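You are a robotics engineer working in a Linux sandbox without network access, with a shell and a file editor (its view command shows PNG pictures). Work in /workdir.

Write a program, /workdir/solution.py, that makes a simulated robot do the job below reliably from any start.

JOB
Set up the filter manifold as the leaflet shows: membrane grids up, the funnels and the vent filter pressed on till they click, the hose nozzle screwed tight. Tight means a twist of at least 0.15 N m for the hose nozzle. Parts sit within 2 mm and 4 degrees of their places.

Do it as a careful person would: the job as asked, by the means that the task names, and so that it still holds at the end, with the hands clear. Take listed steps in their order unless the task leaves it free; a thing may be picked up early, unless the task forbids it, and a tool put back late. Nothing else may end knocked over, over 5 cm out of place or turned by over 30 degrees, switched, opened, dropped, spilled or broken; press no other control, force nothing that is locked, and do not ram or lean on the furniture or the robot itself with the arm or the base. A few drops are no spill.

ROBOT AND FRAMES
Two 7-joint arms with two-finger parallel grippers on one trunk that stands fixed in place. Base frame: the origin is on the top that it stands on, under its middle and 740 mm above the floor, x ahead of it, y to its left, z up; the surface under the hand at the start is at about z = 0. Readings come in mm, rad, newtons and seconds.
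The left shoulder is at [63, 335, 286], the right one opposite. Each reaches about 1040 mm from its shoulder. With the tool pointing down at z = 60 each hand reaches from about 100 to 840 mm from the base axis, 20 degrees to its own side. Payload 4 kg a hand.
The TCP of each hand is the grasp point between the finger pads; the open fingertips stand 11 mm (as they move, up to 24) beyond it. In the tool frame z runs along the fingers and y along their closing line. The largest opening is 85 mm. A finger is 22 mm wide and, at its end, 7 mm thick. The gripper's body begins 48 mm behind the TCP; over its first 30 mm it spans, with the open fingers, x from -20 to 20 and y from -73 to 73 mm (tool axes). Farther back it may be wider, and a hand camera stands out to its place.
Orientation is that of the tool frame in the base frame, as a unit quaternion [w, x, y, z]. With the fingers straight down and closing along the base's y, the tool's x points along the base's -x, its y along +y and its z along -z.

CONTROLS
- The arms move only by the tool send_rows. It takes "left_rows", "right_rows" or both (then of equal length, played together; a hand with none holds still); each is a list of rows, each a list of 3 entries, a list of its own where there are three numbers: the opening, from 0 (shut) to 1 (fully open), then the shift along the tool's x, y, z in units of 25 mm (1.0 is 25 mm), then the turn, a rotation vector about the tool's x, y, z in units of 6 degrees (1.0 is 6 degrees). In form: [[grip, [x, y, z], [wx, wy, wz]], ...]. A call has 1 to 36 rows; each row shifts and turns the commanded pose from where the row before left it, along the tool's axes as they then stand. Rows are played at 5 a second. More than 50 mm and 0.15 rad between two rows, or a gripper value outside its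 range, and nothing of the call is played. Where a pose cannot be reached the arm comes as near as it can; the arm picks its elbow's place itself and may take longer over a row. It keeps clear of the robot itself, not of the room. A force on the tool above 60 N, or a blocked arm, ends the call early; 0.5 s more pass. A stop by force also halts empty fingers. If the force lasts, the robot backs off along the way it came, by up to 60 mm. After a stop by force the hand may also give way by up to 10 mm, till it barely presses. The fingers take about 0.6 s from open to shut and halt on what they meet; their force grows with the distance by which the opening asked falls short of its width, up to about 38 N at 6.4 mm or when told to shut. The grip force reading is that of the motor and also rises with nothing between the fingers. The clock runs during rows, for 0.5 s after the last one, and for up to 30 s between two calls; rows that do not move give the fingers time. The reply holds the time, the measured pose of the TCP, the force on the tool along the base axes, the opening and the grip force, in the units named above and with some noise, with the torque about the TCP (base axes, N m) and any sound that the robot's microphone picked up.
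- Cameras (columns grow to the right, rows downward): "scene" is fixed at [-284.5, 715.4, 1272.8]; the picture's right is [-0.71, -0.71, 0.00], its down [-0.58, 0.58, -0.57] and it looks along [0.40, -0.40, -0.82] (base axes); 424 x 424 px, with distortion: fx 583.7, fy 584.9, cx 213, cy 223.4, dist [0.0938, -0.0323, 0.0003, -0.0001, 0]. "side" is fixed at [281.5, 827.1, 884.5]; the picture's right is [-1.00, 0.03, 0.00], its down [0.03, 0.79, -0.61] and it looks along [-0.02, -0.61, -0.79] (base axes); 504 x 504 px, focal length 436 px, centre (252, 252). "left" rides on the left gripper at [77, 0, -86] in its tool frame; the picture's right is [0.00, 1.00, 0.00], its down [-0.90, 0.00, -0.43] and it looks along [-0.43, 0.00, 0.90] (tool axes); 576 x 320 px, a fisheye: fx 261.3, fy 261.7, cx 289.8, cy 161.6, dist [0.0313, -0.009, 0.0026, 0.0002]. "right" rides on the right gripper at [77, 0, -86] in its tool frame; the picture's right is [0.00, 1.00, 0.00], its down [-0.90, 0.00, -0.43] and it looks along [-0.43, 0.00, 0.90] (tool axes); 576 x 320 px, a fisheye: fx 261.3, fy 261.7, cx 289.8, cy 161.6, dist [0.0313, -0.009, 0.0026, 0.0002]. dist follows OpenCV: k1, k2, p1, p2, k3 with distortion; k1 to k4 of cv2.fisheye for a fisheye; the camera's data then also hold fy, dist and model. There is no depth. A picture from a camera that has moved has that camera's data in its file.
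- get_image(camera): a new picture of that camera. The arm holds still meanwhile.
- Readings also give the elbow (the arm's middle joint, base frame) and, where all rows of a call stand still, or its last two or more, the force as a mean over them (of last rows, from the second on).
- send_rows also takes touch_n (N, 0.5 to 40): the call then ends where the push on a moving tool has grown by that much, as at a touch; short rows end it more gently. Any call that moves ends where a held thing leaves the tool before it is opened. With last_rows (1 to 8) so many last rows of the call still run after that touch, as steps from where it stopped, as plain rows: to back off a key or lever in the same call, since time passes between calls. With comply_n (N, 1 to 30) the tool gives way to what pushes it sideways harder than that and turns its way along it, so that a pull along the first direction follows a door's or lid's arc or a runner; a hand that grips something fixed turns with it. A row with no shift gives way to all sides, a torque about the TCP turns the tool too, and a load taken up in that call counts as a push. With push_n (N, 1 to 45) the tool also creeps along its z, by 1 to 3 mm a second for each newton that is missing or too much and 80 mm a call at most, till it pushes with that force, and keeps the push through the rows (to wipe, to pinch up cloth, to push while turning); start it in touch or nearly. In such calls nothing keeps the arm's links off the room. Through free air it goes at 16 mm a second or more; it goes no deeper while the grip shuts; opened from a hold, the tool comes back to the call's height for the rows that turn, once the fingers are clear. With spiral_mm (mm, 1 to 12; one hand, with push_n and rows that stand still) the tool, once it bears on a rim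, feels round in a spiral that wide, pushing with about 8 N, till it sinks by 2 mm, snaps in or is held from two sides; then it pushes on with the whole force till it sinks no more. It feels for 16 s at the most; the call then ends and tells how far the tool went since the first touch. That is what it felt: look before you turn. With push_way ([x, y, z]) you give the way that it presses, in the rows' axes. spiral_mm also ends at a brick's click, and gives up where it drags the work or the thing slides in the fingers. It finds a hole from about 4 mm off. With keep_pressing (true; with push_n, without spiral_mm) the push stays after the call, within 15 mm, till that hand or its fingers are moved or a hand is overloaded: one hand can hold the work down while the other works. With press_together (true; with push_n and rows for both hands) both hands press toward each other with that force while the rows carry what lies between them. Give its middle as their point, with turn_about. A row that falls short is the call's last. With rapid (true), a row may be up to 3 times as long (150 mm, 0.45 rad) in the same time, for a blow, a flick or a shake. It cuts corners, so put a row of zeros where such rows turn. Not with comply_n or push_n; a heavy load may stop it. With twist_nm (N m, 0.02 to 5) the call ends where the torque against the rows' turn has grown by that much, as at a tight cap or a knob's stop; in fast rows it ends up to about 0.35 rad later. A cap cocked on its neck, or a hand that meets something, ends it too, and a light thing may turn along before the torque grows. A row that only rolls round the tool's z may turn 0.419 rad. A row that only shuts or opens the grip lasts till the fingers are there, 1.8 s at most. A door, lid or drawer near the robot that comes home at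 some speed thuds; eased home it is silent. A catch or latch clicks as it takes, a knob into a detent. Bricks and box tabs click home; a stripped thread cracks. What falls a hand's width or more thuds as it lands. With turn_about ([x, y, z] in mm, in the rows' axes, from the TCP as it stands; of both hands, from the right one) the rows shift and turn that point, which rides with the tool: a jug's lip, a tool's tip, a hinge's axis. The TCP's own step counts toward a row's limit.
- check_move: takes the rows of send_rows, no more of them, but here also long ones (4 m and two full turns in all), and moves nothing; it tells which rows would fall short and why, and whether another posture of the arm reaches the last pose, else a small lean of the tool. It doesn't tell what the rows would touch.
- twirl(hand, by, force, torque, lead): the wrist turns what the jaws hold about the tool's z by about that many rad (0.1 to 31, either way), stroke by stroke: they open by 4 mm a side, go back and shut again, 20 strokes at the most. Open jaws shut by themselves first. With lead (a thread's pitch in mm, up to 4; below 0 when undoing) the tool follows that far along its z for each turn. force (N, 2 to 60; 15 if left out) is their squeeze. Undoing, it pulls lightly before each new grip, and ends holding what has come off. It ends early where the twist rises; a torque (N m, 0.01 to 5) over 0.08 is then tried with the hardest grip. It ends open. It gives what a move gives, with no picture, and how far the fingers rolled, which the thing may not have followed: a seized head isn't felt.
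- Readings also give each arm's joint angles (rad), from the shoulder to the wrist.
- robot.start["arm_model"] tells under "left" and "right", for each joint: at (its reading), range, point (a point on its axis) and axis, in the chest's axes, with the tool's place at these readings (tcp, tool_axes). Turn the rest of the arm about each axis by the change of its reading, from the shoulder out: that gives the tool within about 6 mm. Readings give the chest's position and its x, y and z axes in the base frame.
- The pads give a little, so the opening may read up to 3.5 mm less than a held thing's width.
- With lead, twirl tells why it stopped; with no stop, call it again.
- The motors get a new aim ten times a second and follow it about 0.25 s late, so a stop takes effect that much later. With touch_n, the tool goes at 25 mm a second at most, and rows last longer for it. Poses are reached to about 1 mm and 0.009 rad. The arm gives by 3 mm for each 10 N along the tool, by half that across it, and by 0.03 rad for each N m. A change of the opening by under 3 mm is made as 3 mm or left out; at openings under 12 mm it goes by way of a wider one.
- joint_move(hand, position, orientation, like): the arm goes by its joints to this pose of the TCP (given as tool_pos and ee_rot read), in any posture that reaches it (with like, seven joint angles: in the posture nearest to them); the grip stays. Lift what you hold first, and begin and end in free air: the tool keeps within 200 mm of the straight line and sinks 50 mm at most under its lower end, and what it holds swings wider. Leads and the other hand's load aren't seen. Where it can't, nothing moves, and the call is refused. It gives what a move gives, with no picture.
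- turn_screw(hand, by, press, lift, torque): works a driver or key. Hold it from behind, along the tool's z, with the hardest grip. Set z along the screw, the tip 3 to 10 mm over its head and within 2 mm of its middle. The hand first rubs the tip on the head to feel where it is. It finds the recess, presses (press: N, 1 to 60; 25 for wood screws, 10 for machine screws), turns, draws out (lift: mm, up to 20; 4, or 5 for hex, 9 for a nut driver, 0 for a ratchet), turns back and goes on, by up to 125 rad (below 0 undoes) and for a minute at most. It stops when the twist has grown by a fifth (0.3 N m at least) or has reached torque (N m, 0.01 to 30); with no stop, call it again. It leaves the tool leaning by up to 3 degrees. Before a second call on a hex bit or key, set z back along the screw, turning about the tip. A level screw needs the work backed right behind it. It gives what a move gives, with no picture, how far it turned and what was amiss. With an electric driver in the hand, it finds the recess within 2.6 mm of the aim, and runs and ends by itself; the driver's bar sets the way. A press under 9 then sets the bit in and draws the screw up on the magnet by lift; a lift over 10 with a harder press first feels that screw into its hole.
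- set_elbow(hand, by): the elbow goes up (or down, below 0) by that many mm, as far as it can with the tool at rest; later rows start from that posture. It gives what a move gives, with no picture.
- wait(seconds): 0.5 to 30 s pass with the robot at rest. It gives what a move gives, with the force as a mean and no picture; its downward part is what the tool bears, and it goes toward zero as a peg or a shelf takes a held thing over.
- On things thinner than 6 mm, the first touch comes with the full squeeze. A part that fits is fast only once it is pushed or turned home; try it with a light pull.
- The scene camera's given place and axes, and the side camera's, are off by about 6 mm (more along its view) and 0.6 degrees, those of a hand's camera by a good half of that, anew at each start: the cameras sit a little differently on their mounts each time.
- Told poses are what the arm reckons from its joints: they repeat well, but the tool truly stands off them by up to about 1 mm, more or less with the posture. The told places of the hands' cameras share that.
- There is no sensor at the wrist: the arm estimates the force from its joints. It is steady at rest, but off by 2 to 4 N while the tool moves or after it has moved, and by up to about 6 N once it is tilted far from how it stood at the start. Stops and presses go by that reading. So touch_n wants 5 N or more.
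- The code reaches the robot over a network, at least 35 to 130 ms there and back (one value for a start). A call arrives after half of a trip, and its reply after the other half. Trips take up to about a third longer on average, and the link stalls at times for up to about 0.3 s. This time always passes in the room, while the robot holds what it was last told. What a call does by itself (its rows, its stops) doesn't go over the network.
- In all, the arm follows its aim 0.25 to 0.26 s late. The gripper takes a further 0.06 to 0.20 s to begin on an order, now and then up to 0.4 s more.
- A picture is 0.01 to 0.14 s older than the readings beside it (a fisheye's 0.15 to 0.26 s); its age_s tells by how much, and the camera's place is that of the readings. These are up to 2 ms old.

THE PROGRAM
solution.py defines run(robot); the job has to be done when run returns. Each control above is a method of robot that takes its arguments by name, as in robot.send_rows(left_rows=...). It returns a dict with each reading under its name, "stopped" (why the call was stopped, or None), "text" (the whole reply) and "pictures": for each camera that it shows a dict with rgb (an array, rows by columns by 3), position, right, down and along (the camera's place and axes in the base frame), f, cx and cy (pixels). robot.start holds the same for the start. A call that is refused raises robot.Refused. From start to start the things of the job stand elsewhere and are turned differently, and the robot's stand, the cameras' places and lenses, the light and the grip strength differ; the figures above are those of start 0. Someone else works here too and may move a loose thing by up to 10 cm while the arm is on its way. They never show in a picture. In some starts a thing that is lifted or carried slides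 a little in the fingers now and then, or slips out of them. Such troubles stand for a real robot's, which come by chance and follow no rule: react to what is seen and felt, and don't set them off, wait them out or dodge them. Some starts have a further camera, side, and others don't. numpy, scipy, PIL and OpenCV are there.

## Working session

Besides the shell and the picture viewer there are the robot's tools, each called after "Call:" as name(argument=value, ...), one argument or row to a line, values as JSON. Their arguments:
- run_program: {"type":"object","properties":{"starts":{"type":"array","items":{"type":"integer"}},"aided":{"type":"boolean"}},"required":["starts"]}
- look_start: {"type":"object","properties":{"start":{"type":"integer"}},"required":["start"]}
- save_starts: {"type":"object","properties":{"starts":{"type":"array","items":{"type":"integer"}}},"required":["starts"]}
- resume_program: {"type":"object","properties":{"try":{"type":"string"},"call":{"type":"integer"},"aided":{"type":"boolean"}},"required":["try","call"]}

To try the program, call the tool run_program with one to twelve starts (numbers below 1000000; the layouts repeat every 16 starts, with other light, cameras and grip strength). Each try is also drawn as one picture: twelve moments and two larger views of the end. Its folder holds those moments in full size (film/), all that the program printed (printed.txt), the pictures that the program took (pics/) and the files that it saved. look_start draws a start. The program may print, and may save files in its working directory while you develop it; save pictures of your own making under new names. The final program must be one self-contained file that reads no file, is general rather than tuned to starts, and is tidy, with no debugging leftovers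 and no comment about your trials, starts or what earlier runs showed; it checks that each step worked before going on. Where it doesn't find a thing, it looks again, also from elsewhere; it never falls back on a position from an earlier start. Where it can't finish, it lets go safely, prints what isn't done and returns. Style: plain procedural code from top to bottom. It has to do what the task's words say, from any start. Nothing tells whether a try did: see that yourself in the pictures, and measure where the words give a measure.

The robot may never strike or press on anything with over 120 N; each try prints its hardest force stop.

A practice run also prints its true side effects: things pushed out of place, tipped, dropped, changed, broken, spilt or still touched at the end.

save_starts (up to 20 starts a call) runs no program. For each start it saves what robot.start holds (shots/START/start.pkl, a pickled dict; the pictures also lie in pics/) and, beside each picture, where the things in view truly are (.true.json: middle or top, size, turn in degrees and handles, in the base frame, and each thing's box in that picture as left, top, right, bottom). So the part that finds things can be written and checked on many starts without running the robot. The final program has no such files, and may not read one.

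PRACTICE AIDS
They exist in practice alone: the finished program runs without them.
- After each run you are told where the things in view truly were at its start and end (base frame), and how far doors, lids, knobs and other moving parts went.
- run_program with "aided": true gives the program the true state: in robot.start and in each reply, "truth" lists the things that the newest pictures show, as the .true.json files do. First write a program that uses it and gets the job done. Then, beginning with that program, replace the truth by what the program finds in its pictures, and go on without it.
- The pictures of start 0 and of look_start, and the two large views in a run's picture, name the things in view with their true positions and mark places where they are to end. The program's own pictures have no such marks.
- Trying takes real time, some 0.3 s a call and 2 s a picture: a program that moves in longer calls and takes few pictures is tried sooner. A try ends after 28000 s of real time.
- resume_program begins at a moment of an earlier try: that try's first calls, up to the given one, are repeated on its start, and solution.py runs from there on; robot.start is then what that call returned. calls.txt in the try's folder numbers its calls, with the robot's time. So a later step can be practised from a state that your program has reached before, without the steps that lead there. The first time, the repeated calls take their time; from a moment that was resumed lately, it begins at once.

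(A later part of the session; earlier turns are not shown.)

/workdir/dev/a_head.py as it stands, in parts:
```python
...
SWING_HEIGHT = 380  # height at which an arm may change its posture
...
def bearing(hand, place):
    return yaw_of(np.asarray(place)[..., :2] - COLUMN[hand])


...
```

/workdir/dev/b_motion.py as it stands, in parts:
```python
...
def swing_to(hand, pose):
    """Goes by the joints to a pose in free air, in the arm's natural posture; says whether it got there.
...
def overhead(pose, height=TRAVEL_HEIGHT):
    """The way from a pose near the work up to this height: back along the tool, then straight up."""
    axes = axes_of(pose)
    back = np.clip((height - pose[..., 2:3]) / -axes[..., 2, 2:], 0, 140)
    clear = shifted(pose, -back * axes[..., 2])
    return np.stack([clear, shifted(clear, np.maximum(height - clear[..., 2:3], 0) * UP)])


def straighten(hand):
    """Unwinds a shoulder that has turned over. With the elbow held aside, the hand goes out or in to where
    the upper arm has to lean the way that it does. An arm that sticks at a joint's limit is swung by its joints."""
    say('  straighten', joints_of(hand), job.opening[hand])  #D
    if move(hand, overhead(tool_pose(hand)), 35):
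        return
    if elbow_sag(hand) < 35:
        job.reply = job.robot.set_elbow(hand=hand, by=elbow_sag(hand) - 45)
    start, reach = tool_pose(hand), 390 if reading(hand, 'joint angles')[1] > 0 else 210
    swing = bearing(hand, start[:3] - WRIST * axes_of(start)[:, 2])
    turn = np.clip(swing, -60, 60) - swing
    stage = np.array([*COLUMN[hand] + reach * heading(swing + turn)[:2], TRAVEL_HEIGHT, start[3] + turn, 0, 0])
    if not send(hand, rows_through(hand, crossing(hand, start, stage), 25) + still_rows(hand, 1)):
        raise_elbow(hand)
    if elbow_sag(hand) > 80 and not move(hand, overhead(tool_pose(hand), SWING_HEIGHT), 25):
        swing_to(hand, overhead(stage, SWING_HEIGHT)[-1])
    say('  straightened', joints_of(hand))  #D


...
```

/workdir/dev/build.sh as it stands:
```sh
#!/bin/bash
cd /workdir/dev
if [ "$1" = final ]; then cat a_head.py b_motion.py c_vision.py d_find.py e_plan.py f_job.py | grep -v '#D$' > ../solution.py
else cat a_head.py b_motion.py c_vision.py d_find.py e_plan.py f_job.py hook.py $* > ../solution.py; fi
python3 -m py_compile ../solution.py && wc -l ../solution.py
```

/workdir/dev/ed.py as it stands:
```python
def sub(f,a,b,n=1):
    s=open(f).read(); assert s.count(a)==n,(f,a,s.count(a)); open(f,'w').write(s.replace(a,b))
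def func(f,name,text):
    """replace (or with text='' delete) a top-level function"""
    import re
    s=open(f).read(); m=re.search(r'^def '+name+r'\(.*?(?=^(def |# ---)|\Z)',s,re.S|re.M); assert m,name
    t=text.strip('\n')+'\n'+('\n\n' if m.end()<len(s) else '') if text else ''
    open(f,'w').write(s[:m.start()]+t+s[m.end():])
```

```bash
cd /workdir/dev && cat a_head.py f_job.py
```

```text
"""Sets up the filter manifold: hose nozzle, vent filter, bungs, bases, membranes, funnels.

Lengths are in mm and angles in degrees. A tool pose is [x, y, z, yaw, lean, roll]: yaw is the
heading of the hand's camera side, and a positive lean lifts that side. Every part is a body of
revolution, given by its foot (the middle of its underside) and its axis.
"""
from types import SimpleNamespace as Record

import cv2
import numpy as np
from scipy.optimize import least_squares
from scipy.spatial.transform import Rotation

HANDS = ('left', 'right')
OTHER = {'left': 'right', 'right': 'left'}
SIDE = {'left': 1, 'right': -1}
COLUMN = {'left': np.array([60., 330.]), 'right': np.array([60., -330.])}
UP = np.array([0., 0., 1.])
FLIP = np.diag([1., -1., -1.])
CAMERA = np.array([77., 0., -86.])  # in the tool frame
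WRIST = 309.5  # behind the TCP
TRAVEL_HEIGHT = 300
SWING_HEIGHT = 380  # height at which an arm may change its posture
MEETING = np.array([340., 0., 420.])  # where a part passes from hand to hand
HOVER = 55  # height over a grip from which the part is looked at
SPARE = 14  # how much wider than a part the fingers open
STROKE = 45  # turn of one screwing stroke
THREAD = 1125  # turn that takes the hose nozzle over its whole thread
TWIST = 0.2  # N m to which the hose nozzle is tightened

# outline: the cut through the body as (radius, height); rings: the circles that show as edges;
# tinted: circles that show its colour.
SHAPES = {
    'cup': Record(
        outline=[(0, 85), (12.6, 85), (12.6, 100.5), (14, 102), (18, 102), (18, 78.5), (0, 78.5)],
        rings=[(18, 102), (12.6, 100.5), (18, 78.5)], colour='grey', tinted=[(15.5, 102)]),
    'stud': Record(
        outline=[(0, 79), (5, 79), (5, 68), (11, 68), (11, 58), (0, 58)],
        rings=[(5, 79), (11, 68)], colour='grey', tinted=[(3, 79), (8, 68)]),
    'socket': Record(
        outline=[(0, 63), (4.2, 63), (4.2, 74.5), (5.5, 76), (9.2, 76), (9.2, 58), (0, 58)],
        rings=[(9.2, 76), (4.3, 74.5)], colour='grey', tinted=[(7, 76)]),
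    'hose nozzle': Record(
        outline=[(0, 30), (3.3, 30), (3.3, 42), (5.2, 42), (5.5, 20), (14, 16), (14, 0), (0, 0)],
        rings=[(14, 16), (14, 0), (5.2, 42), (3.3, 42)], colour='yellow', tinted=[(10, 8), (3, 27)]),
    'vent filter': Record(
        outline=[(0, 45), (3.1, 45), (3.6, 30.5), (19, 27), (19, 17), (3.7, 13.5), (3.7, 0), (0, 0)],
        rings=[(19, 27), (19, 17), (3.1, 45), (3.6, 30), (3.7, 14), (3.2, 0)], colour='yellow', tinted=[(16, 22)]),
    'bung': Record(
        outline=[(4.7, 0), (4.7, 29), (5.5, 30), (17.4, 30), (17.4, 15), (11.7, 15), (11.3, 0)],
        rings=[(17.4, 30), (5.1, 29.4), (17.3, 15.2), (11.3, 0), (4.7, 0)], colour='red', tinted=[(14, 22), (9, 7)]),
    'filter base': Record(
        outline=[(0, 43), (21, 43), (21, 46), (23.9, 46), (23.9, 32), (4, 32), (4, 0), (0, 0)],
        rings=[(23.8, 46), (21, 45.8), (23.9, 32), (3.2, 43.4)], colour='white', tinted=[(20, 39), (10, 39)]),
    'membrane': Record(
        outline=[(0, 6), (20, 6), (20, 0), (0, 0)],
        rings=[(20, 6), (20, 0)], colour='white', tinted=[(17, 3), (8, 3)]),
    'covered base': Record(
        outline=[(0, 6), (20, 6), (20, 3), (23.9, 3), (23.9, -11), (0, -11)],
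        rings=[(20, 6), (23.8, 3), (23.9, -11)], colour='white', tinted=[(17, 6), (8, 6)]),
    'funnel': Record(
        outline=[(0, 10.3), (27.3, 10.3), (28.5, 68), (27.1, 0), (0, 0)],
        rings=[(28.5, 68), (26.6, 68), (27.1, 0), (27.2, 10), (17.8, 10.3)], colour='clear', tinted=[(25, 8), (25, 60)]),
}

# width: across the gripped band; band: the heights of that band; low: the lowest place for a
# fingertip; waist: the height at which it is held for turning over; stands: the foot's height where
# the part is laid out; entry, bears and seat: the foot's height where it passes its support's rim,
# where it comes to bear and where it is home; clear: the least score that counts as seeing it.
PARTS = {
    'hose nozzle': Record(width=28, band=(0, 16), low=2, waist=8, stands=0, entry=79, bears=73, seat=68, clear=0.4),
    'vent filter': Record(width=38, band=(17, 27), low=15, waist=22, stands=5, entry=76, bears=64, seat=63, clear=0.4),
    'bung': Record(width=35, band=(15, 30), low=17, waist=22, stands=0, entry=102, bears=86, seat=86, clear=0.4),
    'filter base': Record(width=48, band=(32, 46), low=27, waist=39, stands=5, entry=116, bears=88, seat=88, clear=0.5),
    'membrane': Record(width=40, band=(0, 6), low=0.5, waist=3, stands=22, entry=134, bears=133.5, seat=131, clear=0.7),
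    'funnel': Record(width=57, band=(42, 68), low=42, waist=24, stands=0, entry=137, bears=128.5, seat=127, clear=0.35),
}
RESTING = ('bung', 'filter base', 'membrane')  # the parts that neither click nor screw on
RIMS = {'vent filter': 12, 'funnel': 27.5}  # the parts that click, and the radius at which their top bears a finger

# What stands under each laid-out part: a block's half length, half width and top, and a post's radius and top.
STANDS = {'vent filter': ([0, 0, 0], 35, 18), 'filter base': ([33, 25, 26], 0, 0), 'membrane': ([33, 25, 7], 13, 22)}

# Half of the manifold's pipe and one of its legs, as boxes (low and high corner) in its own frame.
BODY = [([-9, -10.5, 33], [200, 10.5, 63]), ([-9, -15, 37.5], [200, 15, 63]),
        ([192, -50, 0], [208, 50, 30]), ([192, -34, 0], [208, 34, 70])]

# Ports go by their distance from the manifold's middle toward the vent.
PORTS = {-165: 'stud', -100: 'cup', 0: 'cup', 100: 'cup', 165: 'socket'}
STACKS = {'stud': ['hose nozzle'], 'socket': ['vent filter'], 'cup': ['bung', 'filter base', 'membrane', 'funnel']}
STEPS = [(kind, port) for kind in PARTS for port, name in PORTS.items() if kind in STACKS[name]]

# Places (x, y, yaw) from which the left hand looks over its side of the table, in rounds; the right hand mirrors them.
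LOOKOUTS = [[(300, 110, 0), (300, 330, 0), (270, 540, 0)],
            [(130, 600, 70), (430, 480, 20), (230, 150, -70)],
            [(400, 0, -30), (400, 280, 120), (330, 660, 40)]]

job = Record()


# ---------------------------------------------------------------- geometry

def wrap(angle):
    return (angle + 180) % 360 - 180


def unit(vector):
    return vector / (np.linalg.norm(vector, axis=-1, keepdims=True) + 1e-12)


def heading(angle):
    return np.stack([np.cos(np.radians(angle)), np.sin(np.radians(angle)), 0 * np.asarray(angle)], -1)


def yaw_of(vector):
    return np.degrees(np.arctan2(vector[..., 1], vector[..., 0]))


def angle_between(a, b):
    return np.degrees(np.arccos(np.clip(a @ b, -1, 1)))


def turn_about_z(angle):
    return Rotation.from_euler('z', angle, degrees=True).as_matrix()


def grid(*ranges):
    return np.stack(np.meshgrid(*ranges, indexing='ij'), -1).reshape(-1, len(ranges)).astype(float)


def frame_of(axis):
    """The base axes, tipped the shortest way till their z lies along the given axis."""
    hinge = unit(np.cross(UP, axis) + [1e-7, 0, 0])
    return Rotation.from_rotvec(hinge * angle_between(axis, UP), degrees=True).as_matrix()


def circles(rings, count):
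    spokes = heading(np.arange(count) * 360 / count)
    return np.vstack([radius * spokes + height * UP for radius, height in rings])


def hull_of(kind, foot, axis):
    """Points on the circles of a body's outline, circle by circle."""
    return foot + circles(SHAPES[kind].outline, 24) @ frame_of(axis).T


def middle_of(kind):
    return np.mean([height for _, height in SHAPES[kind].tinted])


def centre_of(thing):
    return thing.foot + middle_of(thing.kind) * thing.axis


def axes_of(pose):
    angles = np.asarray(pose, float)[..., 3:] * [1, -1, 1]
    return Rotation.from_euler('ZYX', angles, degrees=True).as_matrix() @ FLIP


def pose_of(place, axes):
    x, y, z = np.moveaxis(axes, -1, 0)
    angles = [np.arctan2(x[..., 1], x[..., 0]), np.arcsin(x[..., 2].clip(-1, 1)), np.arctan2(-y[..., 2], -z[..., 2])]
    return np.concatenate([place, np.degrees(np.stack(angles, -1))], -1)


def bearing(hand, place):
    return yaw_of(np.asarray(place)[..., :2] - COLUMN[hand])


def fingertip(width):
    """How far the fingertips stand beyond the TCP at this opening."""
    return np.sqrt(57.15 ** 2 - (width / 2 - 4.9) ** 2) - 32


# ---------------------------------------------------------------- taking stock

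def loose(kind):
    return [thing for thing in job.things if thing.kind == kind and thing.port is None]


def stack_on(port):
    return [thing for thing in job.things if thing.port == port]


def missing(kind):
    return sum(kind == wanted for wanted, _ in STEPS) - sum(thing.kind == kind for thing in job.things)


def steps_left():
    return [(kind, port) for kind, port in STEPS if not any(thing.kind == kind for thing in stack_on(port))]


def seat_on(port, kind):
    """Where a part's foot belongs on the port."""
    return np.append(stack_on(port)[-1].foot[:2], PARTS[kind].seat)


def forget(thing):
    job.things = [other for other in job.things if other is not thing]
    job.lost_at, job.lost_axis = centre_of(thing), thing.axis


def room_at(places):
    """How far these places lie, seen from above, from the fixtures, the ports and the parts."""
    rooms = [np.linalg.norm(places[..., :2] - centre_of(thing)[:2], axis=-1) - np.max(SHAPES[thing.kind].outline, 0)[0]
             for thing in job.things]
    return np.min([*rooms, *fixture_distances(places * [1, 1, 0] + 10 * UP)], axis=0)


def look_from(hand, x, y, yaw):
    job.opening[hand] = 85
    travel(hand, [x, SIDE[hand] * y, 320, SIDE[hand] * yaw, 8, 0])
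    return look(hand)


def look_over(lookouts):
    return [look_from(hand, *lookout) for hand in HANDS for lookout in lookouts]


def set_camera_true(hand, views):
    """Looks at a cup from four sides to learn how the hand's camera sits; says whether that worked."""
    views, cups = [view for view in views if view.hand == hand], port_place(np.array([-100, 0, 100]))
    cup = cups[np.abs(np.linalg.norm(cups[:, :2] - COLUMN[hand], axis=1) - 400).argmin()]
    for turn in (-135, -45, 45, 135):
        pose = np.array([*cup[:2], 165, bearing(hand, cup) + turn, 0, 0])
        if turn == -135:
            travel(hand, pose)
        else:
            move(hand, pose)
            raise_elbow(hand)
            move(hand, pose)
        views.append(look(hand))
    return calibrate(hand, views)


def note_parts(views, kind):
    """Adds the clearest sightings of missing parts, as they are laid out, to the things known."""
    patches = coloured_patches(views, kind, PARTS[kind].stands + middle_of(kind))
    for thing in find_all(views, kind, [(UP, PARTS[kind].stands)], patches[room_at(patches) > 0], 3):
        if missing(kind) and thing.score > PARTS[kind].clear and room_at(centre_of(thing)) > PARTS[kind].width / 4:
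            say('  noted', kind, thing.foot, thing.score)  #D
            job.things.append(thing)


def note_stands():
    """The stands lie under the laid-out parts, along their rows."""
    for kind in STANDS:
        feet = np.array([part.foot for part in loose(kind)])
        for foot in feet:
            row = (feet - foot)[np.linalg.norm(feet - foot, axis=1).argmax()]
            job.stands.append(Record(kind=kind, foot=foot, axes=turn_about_z(yaw_of(row))))


def take_stock():
    """Finds the manifold, the leaflet and the parts, and sets the cameras true; says whether it could."""
    for lookouts in ([], *LOOKOUTS[1:]):
        views = look_over(LOOKOUTS[0] + lookouts)
        job.manifold = find_manifold(views)
        if job.manifold is not None and all(set_camera_true(hand, views) for hand in HANDS[::-1]):
            break
    else:
        return False
    job.things = [Record(kind=kind, foot=port_place(port), axis=UP, port=port) for port, kind in PORTS.items()]
    job.leaflet = find_leaflet(views)
    say('manifold', job.manifold, job.mount, job.leaflet)  #D
    for lookouts in ([], *LOOKOUTS[1:]):
        views += look_over(lookouts)
        for kind in ('bung', 'hose nozzle', 'vent filter', 'membrane', 'filter base', 'funnel'):
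            if missing(kind):
                note_parts(views, kind)
        if not any(missing(kind) for kind in PARTS):
            break
    note_stands()
    return True


def find_manifold_again():
    """Follows the manifold if it has been moved. It is known by its cups, so they have to be bare."""
    if any(thing.kind == 'bung' and thing.port is not None for thing in job.things):
        return
    manifold = find_manifold(look_over(LOOKOUTS[0]))
    say('  MANIFOLD AGAIN', manifold, job.manifold)  #D
    if manifold is not None and 5 < np.linalg.norm((manifold - job.manifold) * [1, 1, 2]) < 150:
        job.manifold = manifold
        for port in PORTS:
            for thing in stack_on(port):
                thing.foot = port_place(port) + thing.foot[2] * UP


# ---------------------------------------------------------------- searching for a part

def past_known(views):
    """The views with the manifold and the known parts masked out."""
    body = [port_place(0) + grid(np.linspace(low[0], high[0], 5), *zip(low[1:], high[1:])) * [side, 1, 1]
            @ turn_about_z(job.manifold[2]).T for low, high in BODY for side in (1, -1)]
    return [without(view, body + [hull_of(thing.kind, thing.foot, thing.axis) for thing in job.things], 2)
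            for view in views]


def close_views(place):
    """Two pictures of this place from close by, and from different sides."""
    gaps, leans = grid([90, 150, 220], [0, -20, 20, -40, 40]).repeat(12, axis=0).T
    poses = np.column_stack([np.tile(place, (len(gaps), 1)), 30 * np.arange(len(gaps)) % 360, leans, 0 * leans])
    poses = shifted(poses, -gaps[:, None] * axes_of(poses)[..., 2])
    eyes, views = placed(CAMERA[None], poses)[:, 0], []
    poor = gaps / 30 + np.abs(leans) / 20 + 8 * ramp(room_round(np.linspace(eyes, place, 24)[:-3]).min(0), 15, 0)
    costs = np.array([costs_of(hand, poses, 85 - SPARE, 0, []) + poor + 3 * (hand != job.busy) for hand in HANDS])
    while len(views) < 2 and np.isfinite(costs.min()):
        hand, pose = HANDS[costs.min(1).argmin()], poses[costs.min(0).argmin()]
        job.opening[hand] = 85
        travel(hand, pose, np.clip(pose[2], 240, TRAVEL_HEIGHT))
        views.append(look(hand))
        costs += 12 * ramp(angle_between(unit(eyes - place), unit(views[0].place - place)), 40, 15)
    return views


def note_other_way_up(part):
    part.foot, part.axis = part.foot + np.max(SHAPES[part.kind].outline, 0)[1] * part.axis, -part.axis


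def turn_grid_up(views, part):
    """Turns a membrane's axis to the side on which its grid is."""
    view = max(views, key=lambda view: abs(unit(view.place - part.foot) @ part.axis))
    facing = (view.place - part.foot) @ part.axis > 0
    if grid_shows(view, part.foot + 6 * facing * part.axis, part.axis) == (not facing):
        note_other_way_up(part)


def fitted_shape(kind):
    """Once in place, a membrane shows as one body with its filter base."""
    return 'covered base' if kind == 'membrane' else kind

< truncated lines 333-529 >
...th + 3)
    examine(kind, job.lost_at)


def draw_out(part):
    """Draws a part that can't be lifted toward the open table, and looks where it went."""
    plan = plan_drawing(part)
    say('  DRAW', plan and (plan.hand, plan.goal, plan.shift, plan.width))  #D
    forget(part)
    if plan:
        hand, back = plan.hand, -40 * axes_of(plan.goal)[:, 2]
        job.opening[hand] = opening = plan.width and plan.width + SPARE
        if not travel(hand, shifted(plan.goal, back)):
            settle(hand, shifted(plan.goal, back))
            move(hand, plan.goal, 5, touch_n=8)
            if opening:
                set_opening(hand, 0)
            else:
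                lower_onto(hand, plan.goal)
                nudge(hand, -2 * UP)
            say('  pinched', gap_to(hand, plan.goal), reading(hand, 'grip_width'), reading(hand, 'force'))  #D
            nudge(hand, plan.shift - 2 * UP * (not opening), 5, touch_n=15)
            say('  drawn', gap_to(hand, plan.goal), reading(hand, 'force'), job.reply['stopped'])  #D
            if not opening or reading(hand, 'grip_width') > 4:
                job.lost_at = centre_of(part) - gap_to(hand, plan.goal)[:3]
            set_opening(hand, opening)
        nudge(hand, back, 10)
    examine(part.kind, job.lost_at)


def free_up(part):
    """Gets a part that can't be fitted as it lies to stand upright, or at least to lie in the open."""
    job.leaflet[0] -= min(leaflet_distance(hull_of(part.kind, part.foot, part.axis)).min(), 0) / 0.81  # it ends at the part
    level_grips = [(0, hand, grip_on(part.kind, 0)) for hand in HANDS]
    plan = (plan_passing(part, level_grips, 2.5) if part.axis[2] < 0.9 else None) or plan_clearing(part)
    job.refused = []
    say('  FREE UP', plan and plan.note)  #D
    if plan is None:
        draw_out(part)
    elif pick_up(plan):
        put_down(plan, plan.meeting is not None and hand_over(plan))


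def measure_hold(views, kind, hold):
    """How the part sits in the hand of the first view, where it may have slid or swung; None if it isn't seen."""
    pose, width = views[0].pose, views[0].width
    axes, tool = axes_of(pose), pose[:3]
    views = [squeezed(view, pose, min((width + 0.3) / PARTS[kind].width, 1)) for view in views]
    foot, axis = held_place(pose, hold)
    pivot = tool + (fingertip(width) - 6) * axes[:, 2]
    slides = grid(np.arange(-12, 13), [-1, 0, 1], np.arange(-12, 19, 1.5)) @ axes.T
    guesses = []
    for swing in range(-36, 37, 3):
        turn = Rotation.from_rotvec(swing * axes[:, 1], degrees=True)
        feet = pivot + turn.apply(foot - pivot) + slides
        scores = edge_match(views, kind, feet, turn.apply(axis))
        guesses.append((scores.max(), feet[scores.argmax()], turn.apply(axis)))
    turns = np.array([1.5 * axes[:, 0], 2 * axes[:, 1]])
    shifts = np.array([2 * axes[:, 0], axes[:, 1], 6 * unit(foot - views[0].eye[0])])
    fits = [refine(views, kind, foot, axis, (axes * [1, 0.5, 0.3]).T, turns / 2)]
    fits += [refine(views, kind, *guess[1:], shifts, turns) for guess in sorted(guesses, key=lambda guess: -guess[0])[:4]]
    scores = np.array([edge_match(views, kind, foot[None], axis)[0] + share for foot, axis, share in fits]) / 2
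    scores -= [0.004 * angle_between(fit[1], axis) for fit in fits]  # a disc looks much the same at two tilts
    scores[0] += 0.04
    gripped, (foot, axis, _) = foot + np.mean(PARTS[kind].band) * axis, fits[scores.argmax()]
    if len(views) == 1:  # one picture tells the distance only roughly, and a part seldom slides sideways
        ray, slide = unit(gripped - views[0].place), foot + np.mean(PARTS[kind].band) * axis - gripped
        foot = foot - ray * np.clip(0.5 * slide[:2] @ ray[:2] / (ray[:2] @ ray[:2] + 0.15), -2, 2)
    say('  hold', (foot - tool) @ axes - hold[0], np.degrees(axis @ axes - hold[1]), scores[0], scores[1:].max(), width, held_error(kind, foot, axis))  #D
    return ((foot - tool) @ axes, axis @ axes) if scores.max() > 0.3 else None


def take_over(plan):
    """The other hand takes hold of the part that is held out to it; says whether it has it."""
    giver, taker, (giving, taking) = plan.hand, OTHER[plan.hand], plan.meeting
    back = -axes_of(taking)[:, 2]
    set_opening(taker, plan.width + 10)
    if not swing_to(taker, shifted(taking, 90 * back)) or move(taker, shifted(taking, 50 * back)):
        return False
    planned_foot, planned_axis = held_place(giving, plan.hold)
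    plan.hold = measure_hold([look(giver), look(taker)], plan.part.kind, plan.hold) or plan.hold
    foot, axis = held_place(tool_pose(giver), plan.hold)
    turn = Rotation.from_rotvec(np.cross(planned_axis, axis)).as_matrix()
    goal = pose_of(foot + turn @ (taking[:3] - planned_foot), turn @ axes_of(taking))
    if move(taker, [shifted(goal, 45 * turn @ back), goal], 5, touch_n=10) or settle(taker, goal):
        say('  TAKER STOPPED', gap_to(taker, goal), job.reply['stopped'])  #D
        return False
    hold = hold_of(taker, foot, axis)
    set_opening(taker, 0)
    say('  taken', reading(taker, 'grip_width'), reading(taker, 'force'), reading(giver, 'grip_width'))  #D
    if holds(taker, plan):
        plan.hand, plan.hold, plan.meeting = taker, hold, None
    return plan.hand == taker


def hand_over(plan):
    """Passes the held part to the other hand and brings both arms back; says whether the other hand has it."""
    move(plan.hand, overhead(tool_pose(plan.hand), SWING_HEIGHT), 25)
    taken = swing_to(plan.hand, plan.meeting[0]) and holds(plan.hand, plan) and take_over(plan)
    job.busy, idle = plan.hand, OTHER[plan.hand]
    job.lost_at = reading(plan.hand, 'tool_pos')
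    set_opening(idle, plan.width + 10)
    nudge(idle, -110 * axes_of(tool_pose(idle))[:, 2], 10)
    swing_to(idle, parking_pose(idle))
    swing_to(plan.hand, np.array([290, SIDE[plan.hand] * 100, SWING_HEIGHT, bearing(plan.hand, MEETING), 0, 0]))
    return taken and holds(plan.hand, plan)


# ---------------------------------------------------------------- fitting

def carry(plan, goal):
    """Takes the held part to the pose by the lowest way that is clear; gives why it was stopped, or None."""
    hand, hull = plan.hand, hull_of(plan.part.kind, *plan.hold)[::3]
    spheres = np.vstack([hand_spheres(plan.width, 0), np.column_stack([hull, np.zeros(len(hull))])])
    for height in range(100, TRAVEL_HEIGHT, 25):
        way = crossing(hand, overhead(tool_pose(hand), height)[-1], overhead(goal, height)[-1])
        points = placed(spheres, way)
        room = np.minimum(room_round(points), points[..., 2] - 68) - spheres[:, 3]
        if room.min() > 12 and strain_of(hand, way).max() < 1:
            say('  carry', height)  #D
            return travel(hand, goal, height)
    return travel(hand, goal)


def measure_support(view, kind, hold, support):
    """Where the support's axis is seen past the held part; None if the support isn't as it should be."""
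    rings = hull_of(kind, *held_place(view.pose, hold)).reshape(-1, 24, 3)
    view = without(view, [np.vstack(pair) for pair in zip(rings, rings[1:])], 3)
    _, foot = best_near([view], fitted_shape(support.kind), support.foot, UP, 4, 0.5)
    foot, _, share = refine([view], fitted_shape(support.kind), foot, UP, np.diag([1, 1, 0.2]))
    say('  support', support.kind, foot - support.foot, share)  #D
    if share < 0.4 or support.kind == 'membrane' and grid_shows(view, foot + 6 * UP, UP) is False:
        return None
    return foot


def line_up(plan, support):
    """Carries the part to just over its support; gives the pose at which it will bear, or None."""
    hand, kind, part = plan.hand, plan.part.kind, PARTS[plan.part.kind]
    rise, as_gripped = part.entry - part.bears, plan.hold
    for _ in range(4):
        grip = grip_for(plan.hold)
        cost, goal = best_seating(hand, kind, grip, support)
        if np.isinf(cost):
            return None
        stopped = carry(plan, shifted(goal, (rise + 45) * UP - 25 * (grip[4] > -15) * heading(goal[3])))
        if not holds(hand, plan):
            return None
        if stopped: say('  CARRY', stopped, gap_to(hand, goal), joints_of(hand))  #D
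        view = None if stopped else look(hand)
        hold = view and measure_hold([view], kind, as_gripped)
        if hold and angle_between(hold[1], plan.hold[1]) > 6:
            plan.hold = hold
            continue
        foot = measure_support(view, kind, hold, support) if hold else None
        if foot is not None:
            plan.hold, support.foot = hold, np.append(foot[:2], support.foot[2])
            exact = poses_for(grip_for(hold), np.append(foot[:2], part.bears), UP, goal[3] - grip[3])
            stopped = move(hand, shifted(exact, (rise + 25) * UP)) or settle(hand, shifted(exact, (rise + 4) * UP))
            if not stopped and np.abs(gap_to(hand, shifted(exact, (rise + 4) * UP))).max() < 1.5:
                return exact
            say('  LINE UP', stopped, gap_to(hand, exact), joints_of(hand))  #D
            nudge(hand, 30 * UP, 10)
        job.refused.append((hand, goal))
    return None


def insert(plan, support):
    """Lowers the part into its support, feeling round if it lands on the rim; says whether it is in."""
    hand, part, job.clicked = plan.hand, PARTS[plan.part.kind], False
    allowed = np.clip((part.entry - part.bears) * 0.6, 2.5, 6)
    for _ in range(3):
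        goal = line_up(plan, support)
        if goal is None:
            return False
        on_rim = all(lower_onto(hand, goal, touch) > allowed for touch in (7, 12))
        if on_rim and plan.part.kind != 'membrane' and holds(hand, plan) and not job.clicked:
            send(hand, still_rows(hand, 3), push_n=9, spiral_mm=4, push_way=(-axes_of(tool_pose(hand))[2]).tolist())
            say('  spiral', -gap_to(hand, goal), reading(hand, 'force') - job.rest_force, job.clicked)  #D
        if job.clicked or -gap_to(hand, goal)[2] < allowed and holds(hand, plan):
            return True
        nudge(hand, 30 * UP, 5)
    return False


def press_home(hand):
    """Presses down in short steps till the part clicks, and takes the push back."""
    for _ in range(20):
        if job.clicked or push_of(hand) > 35:
            break
        nudge(hand, -1.2 * UP)
    say('  pressed', _, push_of(hand), job.clicked)  #D
    ease_off(hand)


def press_with_fingertips(hand, kind):
    """Presses on the top of a part that the fingers have just let go of."""
    set_opening(hand, 2 * RIMS[kind] - 7)
    lower_onto(hand, shifted(tool_pose(hand), -HOVER * UP))
    press_home(hand)
    job.opening[hand] = PARTS[kind].width + SPARE
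    nudge(hand, 40 * UP, 10)


def screw_home(plan):
    """Turns the held part clockwise, stroke by stroke, over its whole thread and till three strokes
    in a row meet the twist; says whether they did. Such a stroke is kept short, as the pads slide in it."""
    hand, grip, start = plan.hand, grip_for(plan.hold), tool_pose(plan.hand)
    stroke = poses_for(grip, held_place(start, plan.hold)[0], UP, start[3] - grip[3] - np.arange(0, STROKE + 1, 5))
    turned = tight = 0
    log = ''  #D
    while turned < 2 * THREAD:
        tight = tight + 1 if send(hand, rows_to(hand, stroke[2], 10, 1.5), twist_nm=TWIST) else 0
        log += str(tight)  #D
        way = stroke[:5] if tight else stroke
        move(hand, way[3:])
        turned += 5 * (len(way) - 1)
        if tight >= 3 and turned >= THREAD:
            say('  screwed', log)  #D
            return True
        set_opening(hand, plan.width + 9)
        move(hand, way[::-1])
        move(hand, stroke[0])
        set_opening(hand, 0)
    say('  NOT SCREWED', log)  #D
    return False


def finish(plan, port):
    """Makes the inserted part fast and lets go. It is noted as fitted by its click, its twist or its looks."""
    hand, kind = plan.hand, plan.part.kind
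    if kind in RIMS:
        press_home(hand)
    ease_off(hand)
    tight = kind == 'hose nozzle' and screw_home(plan)
    let_go(hand, plan.width)
    if kind in RIMS and not job.clicked:
        press_with_fingertips(hand, kind)
    job.lost_at = seat_on(port, kind) + middle_of(kind) * UP
    if tight or kind in RIMS and job.clicked:
        job.things.append(Record(kind=kind, foot=seat_on(port, kind), axis=UP, port=port))
    elif not (kind in RESTING and note_seated([look(hand)], kind, port)):
        job.lost_axis = -UP  # a vent filter clicks with only one of its ends
        examine(kind, job.lost_at)


def review_port(port):
    """Makes sure of what a part is to be fitted on."""
    top = stack_on(port)[-1]
    if top.kind in PARTS:
        forget(top)
        examine(top.kind, centre_of(top))
    else:
        find_manifold_again()


def fit_part(kind, port):
    """One try at fitting a part of this kind on the port, or at getting one to lie so that it can be."""
    support = stack_on(port)[-1]
    parts = [part for part in loose(kind) if np.linalg.norm((centre_of(part) - support.foot)[:2]) < 40] or loose(kind)
    seatings = seating_grips(kind, support)
    plan = plan_fitting(parts, seatings) or plan_passing(parts[-1], seatings, 4)
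    say(kind, port, plan and plan.note, 't', job.reply['time_s'])  #D
    if plan is None:
        free_up(parts[-1])
    elif pick_up(plan):
        ready = plan.meeting is None or hand_over(plan)
        if ready and insert(plan, support):
            finish(plan, port)
        elif reading(plan.hand, 'grip_width') > 4:
            put_down(plan, ready)
            if ready:
                review_port(port)


def set_up():
    """Works through the steps in their order, till all are done or one can't be."""
    tries = dict.fromkeys(STEPS, 0)
    while steps_left():
        kind, port = steps_left()[0]
        if tries[kind, port] >= 16:
            return
        tries[kind, port] += 1
        if missing(kind):
            search_for(kind)
            tries[kind, port] += 4 * missing(kind)
        else:
            fit_part(kind, port)


def withdraw():
    """Sets down whatever a hand still holds, and takes the arm away from the work."""
    for hand in HANDS:
        width = reading(hand, 'grip_width')
        if job.opening[hand] == 0 and width > 4:
            nudge(hand, (12 - reading(hand, 'tool_pos')[2]) * UP, 5, touch_n=8)
            let_go(hand, width)
    if job.busy:
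        park(job.busy)


def run(robot):
    vars(job).update(robot=robot, reply=robot.start, busy='right', clicked=False, things=[], stands=[], refused=[],
                     opening={hand: 85 for hand in HANDS}, mount={hand: np.zeros(6) for hand in HANDS},
                     table_colours={hand: [] for hand in HANDS}, lost_at=np.zeros(3), lost_axis=UP)
    try:
        if take_stock():
            set_up()
        else:
            print('The manifold was not found.')
    except robot.Refused as reason:
        print(f'The robot refused a call: {reason}')
    withdraw()
    for kind, port in steps_left():
        print(f'Not done: the {kind} on the port at {port} mm from the middle of the manifold.')
```

```bash
cd /workdir/dev && sed -n 158,362p f_job.py
```

```text
    """Once in place, a membrane shows as one body with its filter base."""
    return 'covered base' if kind == 'membrane' else kind


def note_seated(views, kind, port):
    """Notes a part as fitted if the views show it resting in its place on the port; says whether they do."""
    seat = seat_on(port, kind)
    _, foot = best_near(views, fitted_shape(kind), seat, UP, 4, 0.5)
    shifts = np.vstack([1.5 * np.eye(3)[:2], 6 * unit(seat - views[0].place)])
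    foot, axis, share = refine(views, fitted_shape(kind), foot, UP, shifts, 3 * np.eye(3)[:2])
    say('  seat', foot - seat, angle_between(axis, UP), share, held_error(kind, foot, axis))  #D
    sits = share > 0.6 and np.linalg.norm((foot - seat)[:2]) < 4 and -3.5 < foot[2] - seat[2] < 1.8
    if sits and angle_between(axis, UP) < 3.3 and (kind != 'membrane' or grid_shows(views[0], foot + 6 * axis, axis)):
        job.things.append(Record(kind=kind, foot=np.append(foot[:2], seat[2]), axis=UP, port=port))
    return stack_on(port)[-1].kind == kind


def note_loose(views, kind, place):
    """Notes a part as loose if the views show it lying near this place."""
    part = fit_freely(views, kind, place)
    say('  examine', kind, place, part.foot, part.axis, part.score, held_error(kind, part.foot, part.axis))  #D
    known = any(np.linalg.norm(centre_of(part) - centre_of(thing)) < 10 for thing in job.things if thing.kind == kind)
    if known or part.score < PARTS[kind].clear:
        return
    if kind == 'membrane':
        if drain_shows(views[0], centre_of(part), part.axis):
            return
        turn_grid_up(views, part)
    if kind == 'funnel' and not ring_shows(views, part.foot, part.axis):
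        note_other_way_up(part)
    if kind == 'vent filter' and part.axis @ job.lost_axis < 0:  # its two ends look alike
        note_other_way_up(part)
    lowest = hull_of(kind, part.foot, part.axis)[:, 2].min()
    if lowest < 2.5 and angle_between(UP, np.sign(part.axis[2]) * part.axis) < 6:
        part.foot, part.axis = centre_of(part), np.sign(part.axis[2]) * UP
    if lowest < 2.5:
        part.foot = part.foot - hull_of(kind, part.foot, part.axis)[:, 2].min() * UP
    job.things.append(part)


def examine(kind, place):
    """Looks at a place from two sides, and notes the part of this kind that is there."""
    views = close_views(place)
    ready = [port for port in PORTS if [wanted for wanted, at in steps_left() if at == port][:1] == [kind]
             and kind in RESTING and np.linalg.norm((port_place(port) - place)[:2]) < 20]
    if views and not any(note_seated(views, kind, port) for port in ready):
        note_loose(past_known(views) if place[2] < 50 else views, kind, place)


def likely_places(views, kind, reach):
    """Where a lost part may lie within this reach, the likeliest first: beside the known things, or on a port."""
    views = past_known(views)
    patches = coloured_patches(views, kind, 15)
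    patches = patches[(room_at(patches) > -15) & (np.linalg.norm((patches - job.lost_at)[:, :2], axis=1) < reach)]
    places = [(thing.score, centre_of(thing)) for thing in find_all(views, kind, rests_of(kind), patches, 3)[:4]]
    say('  likely', len(patches), *[(p.round(), s) for s, p in places], held_error(kind, job.lost_at, UP))  #D
    for port in PORTS:
        top = stack_on(port)[-1]
        if np.linalg.norm((top.foot - job.lost_at)[:2]) < reach / 4:
            places.append((0.8 * PARTS[kind].clear, top.foot + np.max(SHAPES[top.kind].outline, 0)[1] * UP))
    return [place for _, place in sorted(places, key=lambda entry: -entry[0])]


def look_under_pipe():
    views = []
    for offset in (-140, -50, 50, 140):
        views += close_views(port_place(offset) + 5 * UP)
    return views


def search_for(kind):
    """Looks over the table for missing parts, in ever wider circles round the place where one was lost."""
    lookouts = [(hand, *lookout) for lookouts in LOOKOUTS for lookout in lookouts for hand in HANDS]
    lookouts.sort(key=lambda at: np.hypot(at[1] - job.lost_at[0], SIDE[at[0]] * at[2] - job.lost_at[1]))
    views, tried = [], []
    for first, last, reach in ((0, 3, 250), (3, 8, 500), (8, 8, 500), (8, 18, 1500)):
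        views += [look_from(*lookout) for lookout in sorted(lookouts[first:last], key=lambda at: at[0] != job.busy)]
        if first == last:
            views += look_under_pipe()
        for place in likely_places(views, kind, reach):
            if all(np.linalg.norm(place - other) > 15 for other in tried):
                tried.append(place)
                examine(kind, place)
            if not missing(kind):
                return


# ---------------------------------------------------------------- picking up and putting down

def sight(view, part):
    """Corrects a loose part's place from a close view; says whether the part is there."""
    _, foot = best_near([view], part.kind, part.foot, part.axis, 14, 1)
    turns = [8 * UP] if abs(part.axis[2]) < 0.99 else []
    foot, axis, _ = refine([view], part.kind, foot, part.axis, np.diag([3, 3, 0.3]), turns)
    score = match([view], part.kind, foot[None], axis)[0]
    say('  sight', part.kind, foot, foot - part.foot, score, held_error(part.kind, foot, axis))  #D
    part.foot, part.axis = foot, axis
    if part.kind == 'membrane':
        turn_grid_up([view], part)
    return score > 0.8 * PARTS[part.kind].clear


def holds(hand, plan):
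    """Whether the fingers press on the part's full width; a rubber bung gives more than the others."""
    squash = plan.width - reading(hand, 'grip_width')
    return -4 < squash < (15 if plan.part.kind == 'bung' else 10) and reading(hand, 'gripper_force') > 8


def hold_of(hand, foot, axis):
    """A part's foot and axis in the tool frame."""
    pose = tool_pose(hand)
    return (foot - pose[:3]) @ axes_of(pose), axis @ axes_of(pose)


def held_place(pose, hold):
    return pose[:3] + axes_of(pose) @ hold[0], axes_of(pose) @ hold[1]


def grip_for(hold):
    """The tool's pose in the frame of the part that it holds."""
    foot, axis = hold
    across = unit([0, -1, 0] + axis[1] * axis)
    frame = np.stack([np.cross(across, axis), across, axis])
    return pose_of(-frame @ foot, frame)


def let_go(hand, width):
    set_opening(hand, width + SPARE - 3)
    nudge(hand, HOVER * UP, 10)


def pick_up(plan):
    """Takes the part as planned; says whether it is in the hand."""
    hand, part = plan.hand, plan.part
    job.opening[hand] = min(plan.width + SPARE, 85)
    if travel(hand, shifted(plan.goal, HOVER * UP)):
        say('  TRAVEL', job.reply['stopped'], gap_to(hand, shifted(plan.goal, HOVER * UP)), joints_of(hand))  #D
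        job.refused.append((hand, plan.goal))
        return False
    centre, axis = centre_of(part), part.axis
    if not sight(look(hand), part):
        job.refused.append((hand, plan.goal))
        forget(part)
        return False
    if np.linalg.norm(centre_of(part) - centre) > 6 or angle_between(part.axis, axis) > 8:
        return False
    goal = shifted(plan.goal, centre_of(part) - centre)
    stopped = move(hand, [shifted(goal, 35 * UP), goal], 5, touch_n=10) or settle(hand, goal)
    if not stopped and np.abs(gap_to(hand, goal)).max() < 2:
        ground = np.append(centre_of(part)[:2], hull_of(part.kind, part.foot, part.axis)[:, 2].min())
        plan.hold, plan.as_it_lay = hold_of(hand, part.foot, part.axis), hold_of(hand, ground, UP)
        set_opening(hand, 0)
        say('  shut', reading(hand, 'grip_width'), reading(hand, 'gripper_force'), reading(hand, 'force'))  #D
        if holds(hand, plan) and not nudge(hand, HOVER * UP, 8, touch_n=15):
            forget(part)
            return True
    say('  NOT PICKED', stopped, job.reply['stopped'], gap_to(hand, goal), joints_of(hand))  #D
    job.refused.append((hand, goal))
    let_go(hand, plan.width + 3)
    forget(part)
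    examine(part.kind, centre_of(part))
    return False


def push_of(hand):
    return (reading(hand, 'force') - job.rest_force)[2]


def lower_onto(hand, goal, touch=7):
    """Lowers the hand till it bears on something; gives its height over the goal."""
    job.rest_force = reading(hand, 'force')
    move(hand, shifted(goal, -6 * UP), 2, touch_n=touch)
    say('  lowered', -gap_to(hand, goal), reading(hand, 'force') - job.rest_force, bool(job.reply['stopped']), job.clicked)  #D
    return -gap_to(hand, goal)[2]


def ease_off(hand):
    if push_of(hand) > 3:
        nudge(hand, 0.3 * (push_of(hand) - 2) * UP)


def put_down(plan, upright):
    """Sets the held part down in the open, as it lay or upright; upright it goes to an empty stand if it has one."""
    hand, kind, grip = plan.hand, plan.part.kind, grip_for(plan.hold if upright else plan.as_it_lay)
    homes = [stand.foot for stand in job.stands if upright and stand.kind == kind and not things_at(stand.foot)]
    options = [(*best_pose(hand, kind, grip, foot, UP), foot) for foot in [*homes, *open_places()]]
    _, goal, foot = min(options, key=lambda option: max(option[0], 8))
    say('  PUT DOWN', foot, upright, _)  #D
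    stopped = all(travel(hand, shifted(goal, HOVER * UP)) and holds(hand, plan) for _ in range(2))
    if reading(hand, 'grip_width') < 4:
        return
    if stopped:
        goal = shifted(tool_pose(hand), gap_to(hand, goal)[2] * UP)
        foot = reading(hand, 'tool_pos') * [1, 1, 0]
    else:
        settle(hand, shifted(goal, 25 * UP))
    lower_onto(hand, goal)
    ease_off(hand)
    job.lost_at, job.lost_axis = foot + 20 * UP, held_place(tool_pose(hand), plan.hold)[1]
    let_go(hand, plan.width + 3)
    examine(kind, job.lost_at)


def draw_out(part):
    """Draws a part that can't be lifted toward the open table, and looks where it went."""
```

```bash
cd /workdir/dev && cat > /tmp/e1.py <<'EOF'
from ed import *
sub('b_motion.py', "swing_to(hand, overhead(stage, SWING_HEIGHT)[-1])", "swing_to(hand, np.array([*stage[:2], SWING_HEIGHT, bearing(hand, stage), 0, 0]))")
EOF
PYTHONPATH=. python3 /tmp/e1.py && ./build.sh && cat hook.py && cat digest.py
```

```text
1791 ../solution.py


# ---- development harness ----
import pickle as _pickle, time as _time, traceback as _tb, types as _types
_LOG = []
def _wrap(robot):
    proxy = _types.SimpleNamespace(start=robot.start, Refused=robot.Refused)
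    def make(name):
        def call(**k):
            try: r = getattr(robot, name)(**k)
            except robot.Refused as e:
                say('  REFUSED', name, str(e)[:300], joints_of(k.get('hand', 'left')))
                raise
            who = [f.name + ':' + str(f.lineno) for f in _tb.extract_stack()[:-1] if f.filename == __file__]
            _LOG.append((name, k, r, who))
            return r
        return call
    for n in ('send_rows', 'get_image', 'check_move', 'twirl', 'joint_move', 'set_elbow', 'wait'):
        setattr(proxy, n, make(n))
    return proxy
def _fmt(x):
    if isinstance(x, list) or isinstance(x, np.ndarray) and x.ndim: return '[' + ' '.join(_fmt(v) for v in x) + ']'
    if isinstance(x, (float, np.floating, np.ndarray)): return ('%.2f' if abs(x) < 1 else '%.1f') % x
    if isinstance(x, dict): return ' '.join(k[0] + _fmt(v) for k, v in x.items())
    if isinstance(x, tuple): return ' '.join(_fmt(v) for v in x)
    return str(x)
_SAID = []
def say(*a): _SAID.append(f'{len(_LOG):4d} ' + _fmt(a))
def joints_of(hand): return np.degrees(reading(hand, 'joint angles')).round().astype(int)
def held_error(kind, foot, axis):
    T = next((l[2].get('truth') for l in _LOG[::-1] if l[0] == 'get_image'), None)
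    T = [t for t in T or [] if kind in t['name']]
    if not T: return ''
    c = foot + axis * max(z for r, z in SHAPES[kind].outline) / 2
    t = min(T, key=lambda t: np.linalg.norm(c - t['centre']))
    return ('err', np.round(c - t['centre'], 1), 'tilt', round(angle_between(axis, UP)), t['tilt'])
_run = run
def run(robot):
    t = _time.process_time()
    _LOG.clear(); _SAID.clear(); _LOG.append(('start', {}, robot.start, []))
    try:
        _run(_wrap(robot))
    finally:
        open('said.txt', 'w').write('\n'.join(_SAID) + '\n')
        _pickle.dump(_LOG, open('log.pkl', 'wb'))
        print('calls', len(_LOG), 'pics', sum(l[0] == 'get_image' for l in _LOG), 'cpu', round(_time.process_time() - t))
import sys,glob,re
for f in sorted(sum([glob.glob(f'/workdir/runs/{a}*/said.txt') for a in sys.argv[1:]],[])):
    print('==',f.split('/')[-2]); head=None; first=None
    for l in open(f):
        l=l.rstrip(); w=l.split(); 
        if len(w)<2: continue
        n=[float(x) for x in re.findall(r'-?\d+\.?\d*',l[4:])]
        if first is None: first=w[0]
        if l[5]!=' ': 
            head=l
            if 'None' in l or ' pass ' in l: print(l[:150]); head=None
            continue
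        k=w[1]; show=True
        if k=='noted': show=w[0]!=first
        elif k=='sight': show=max(map(abs,n[3:5]))>4.5 or n[6]<.5
        elif k=='hold': show=max(map(abs,n[0:3]))>3.2 or abs(n[3])>4.5 or n[6]<.4 or (len(n)>11 and max(map(abs,n[9:12]))>2.6)
        elif k=='support': show=max(map(abs,n[0:2]))>3 or n[3]<.5
        elif k=='lowered': show=abs(n[2])>1.9
        elif k=='seat': show=abs(n[2])>1.2 or n[3]>2.5 or n[4]<.6 or max(map(abs,n[0:2]))>3.5
        elif k=='grid': show=4.5<n[0]<11
        elif k=='pressed': show='False' in l
        elif k in('shut','press','carry','screwed'): show=False
        if show:
            if head: print(head[:110]); head=None
            print(l[:150])
```

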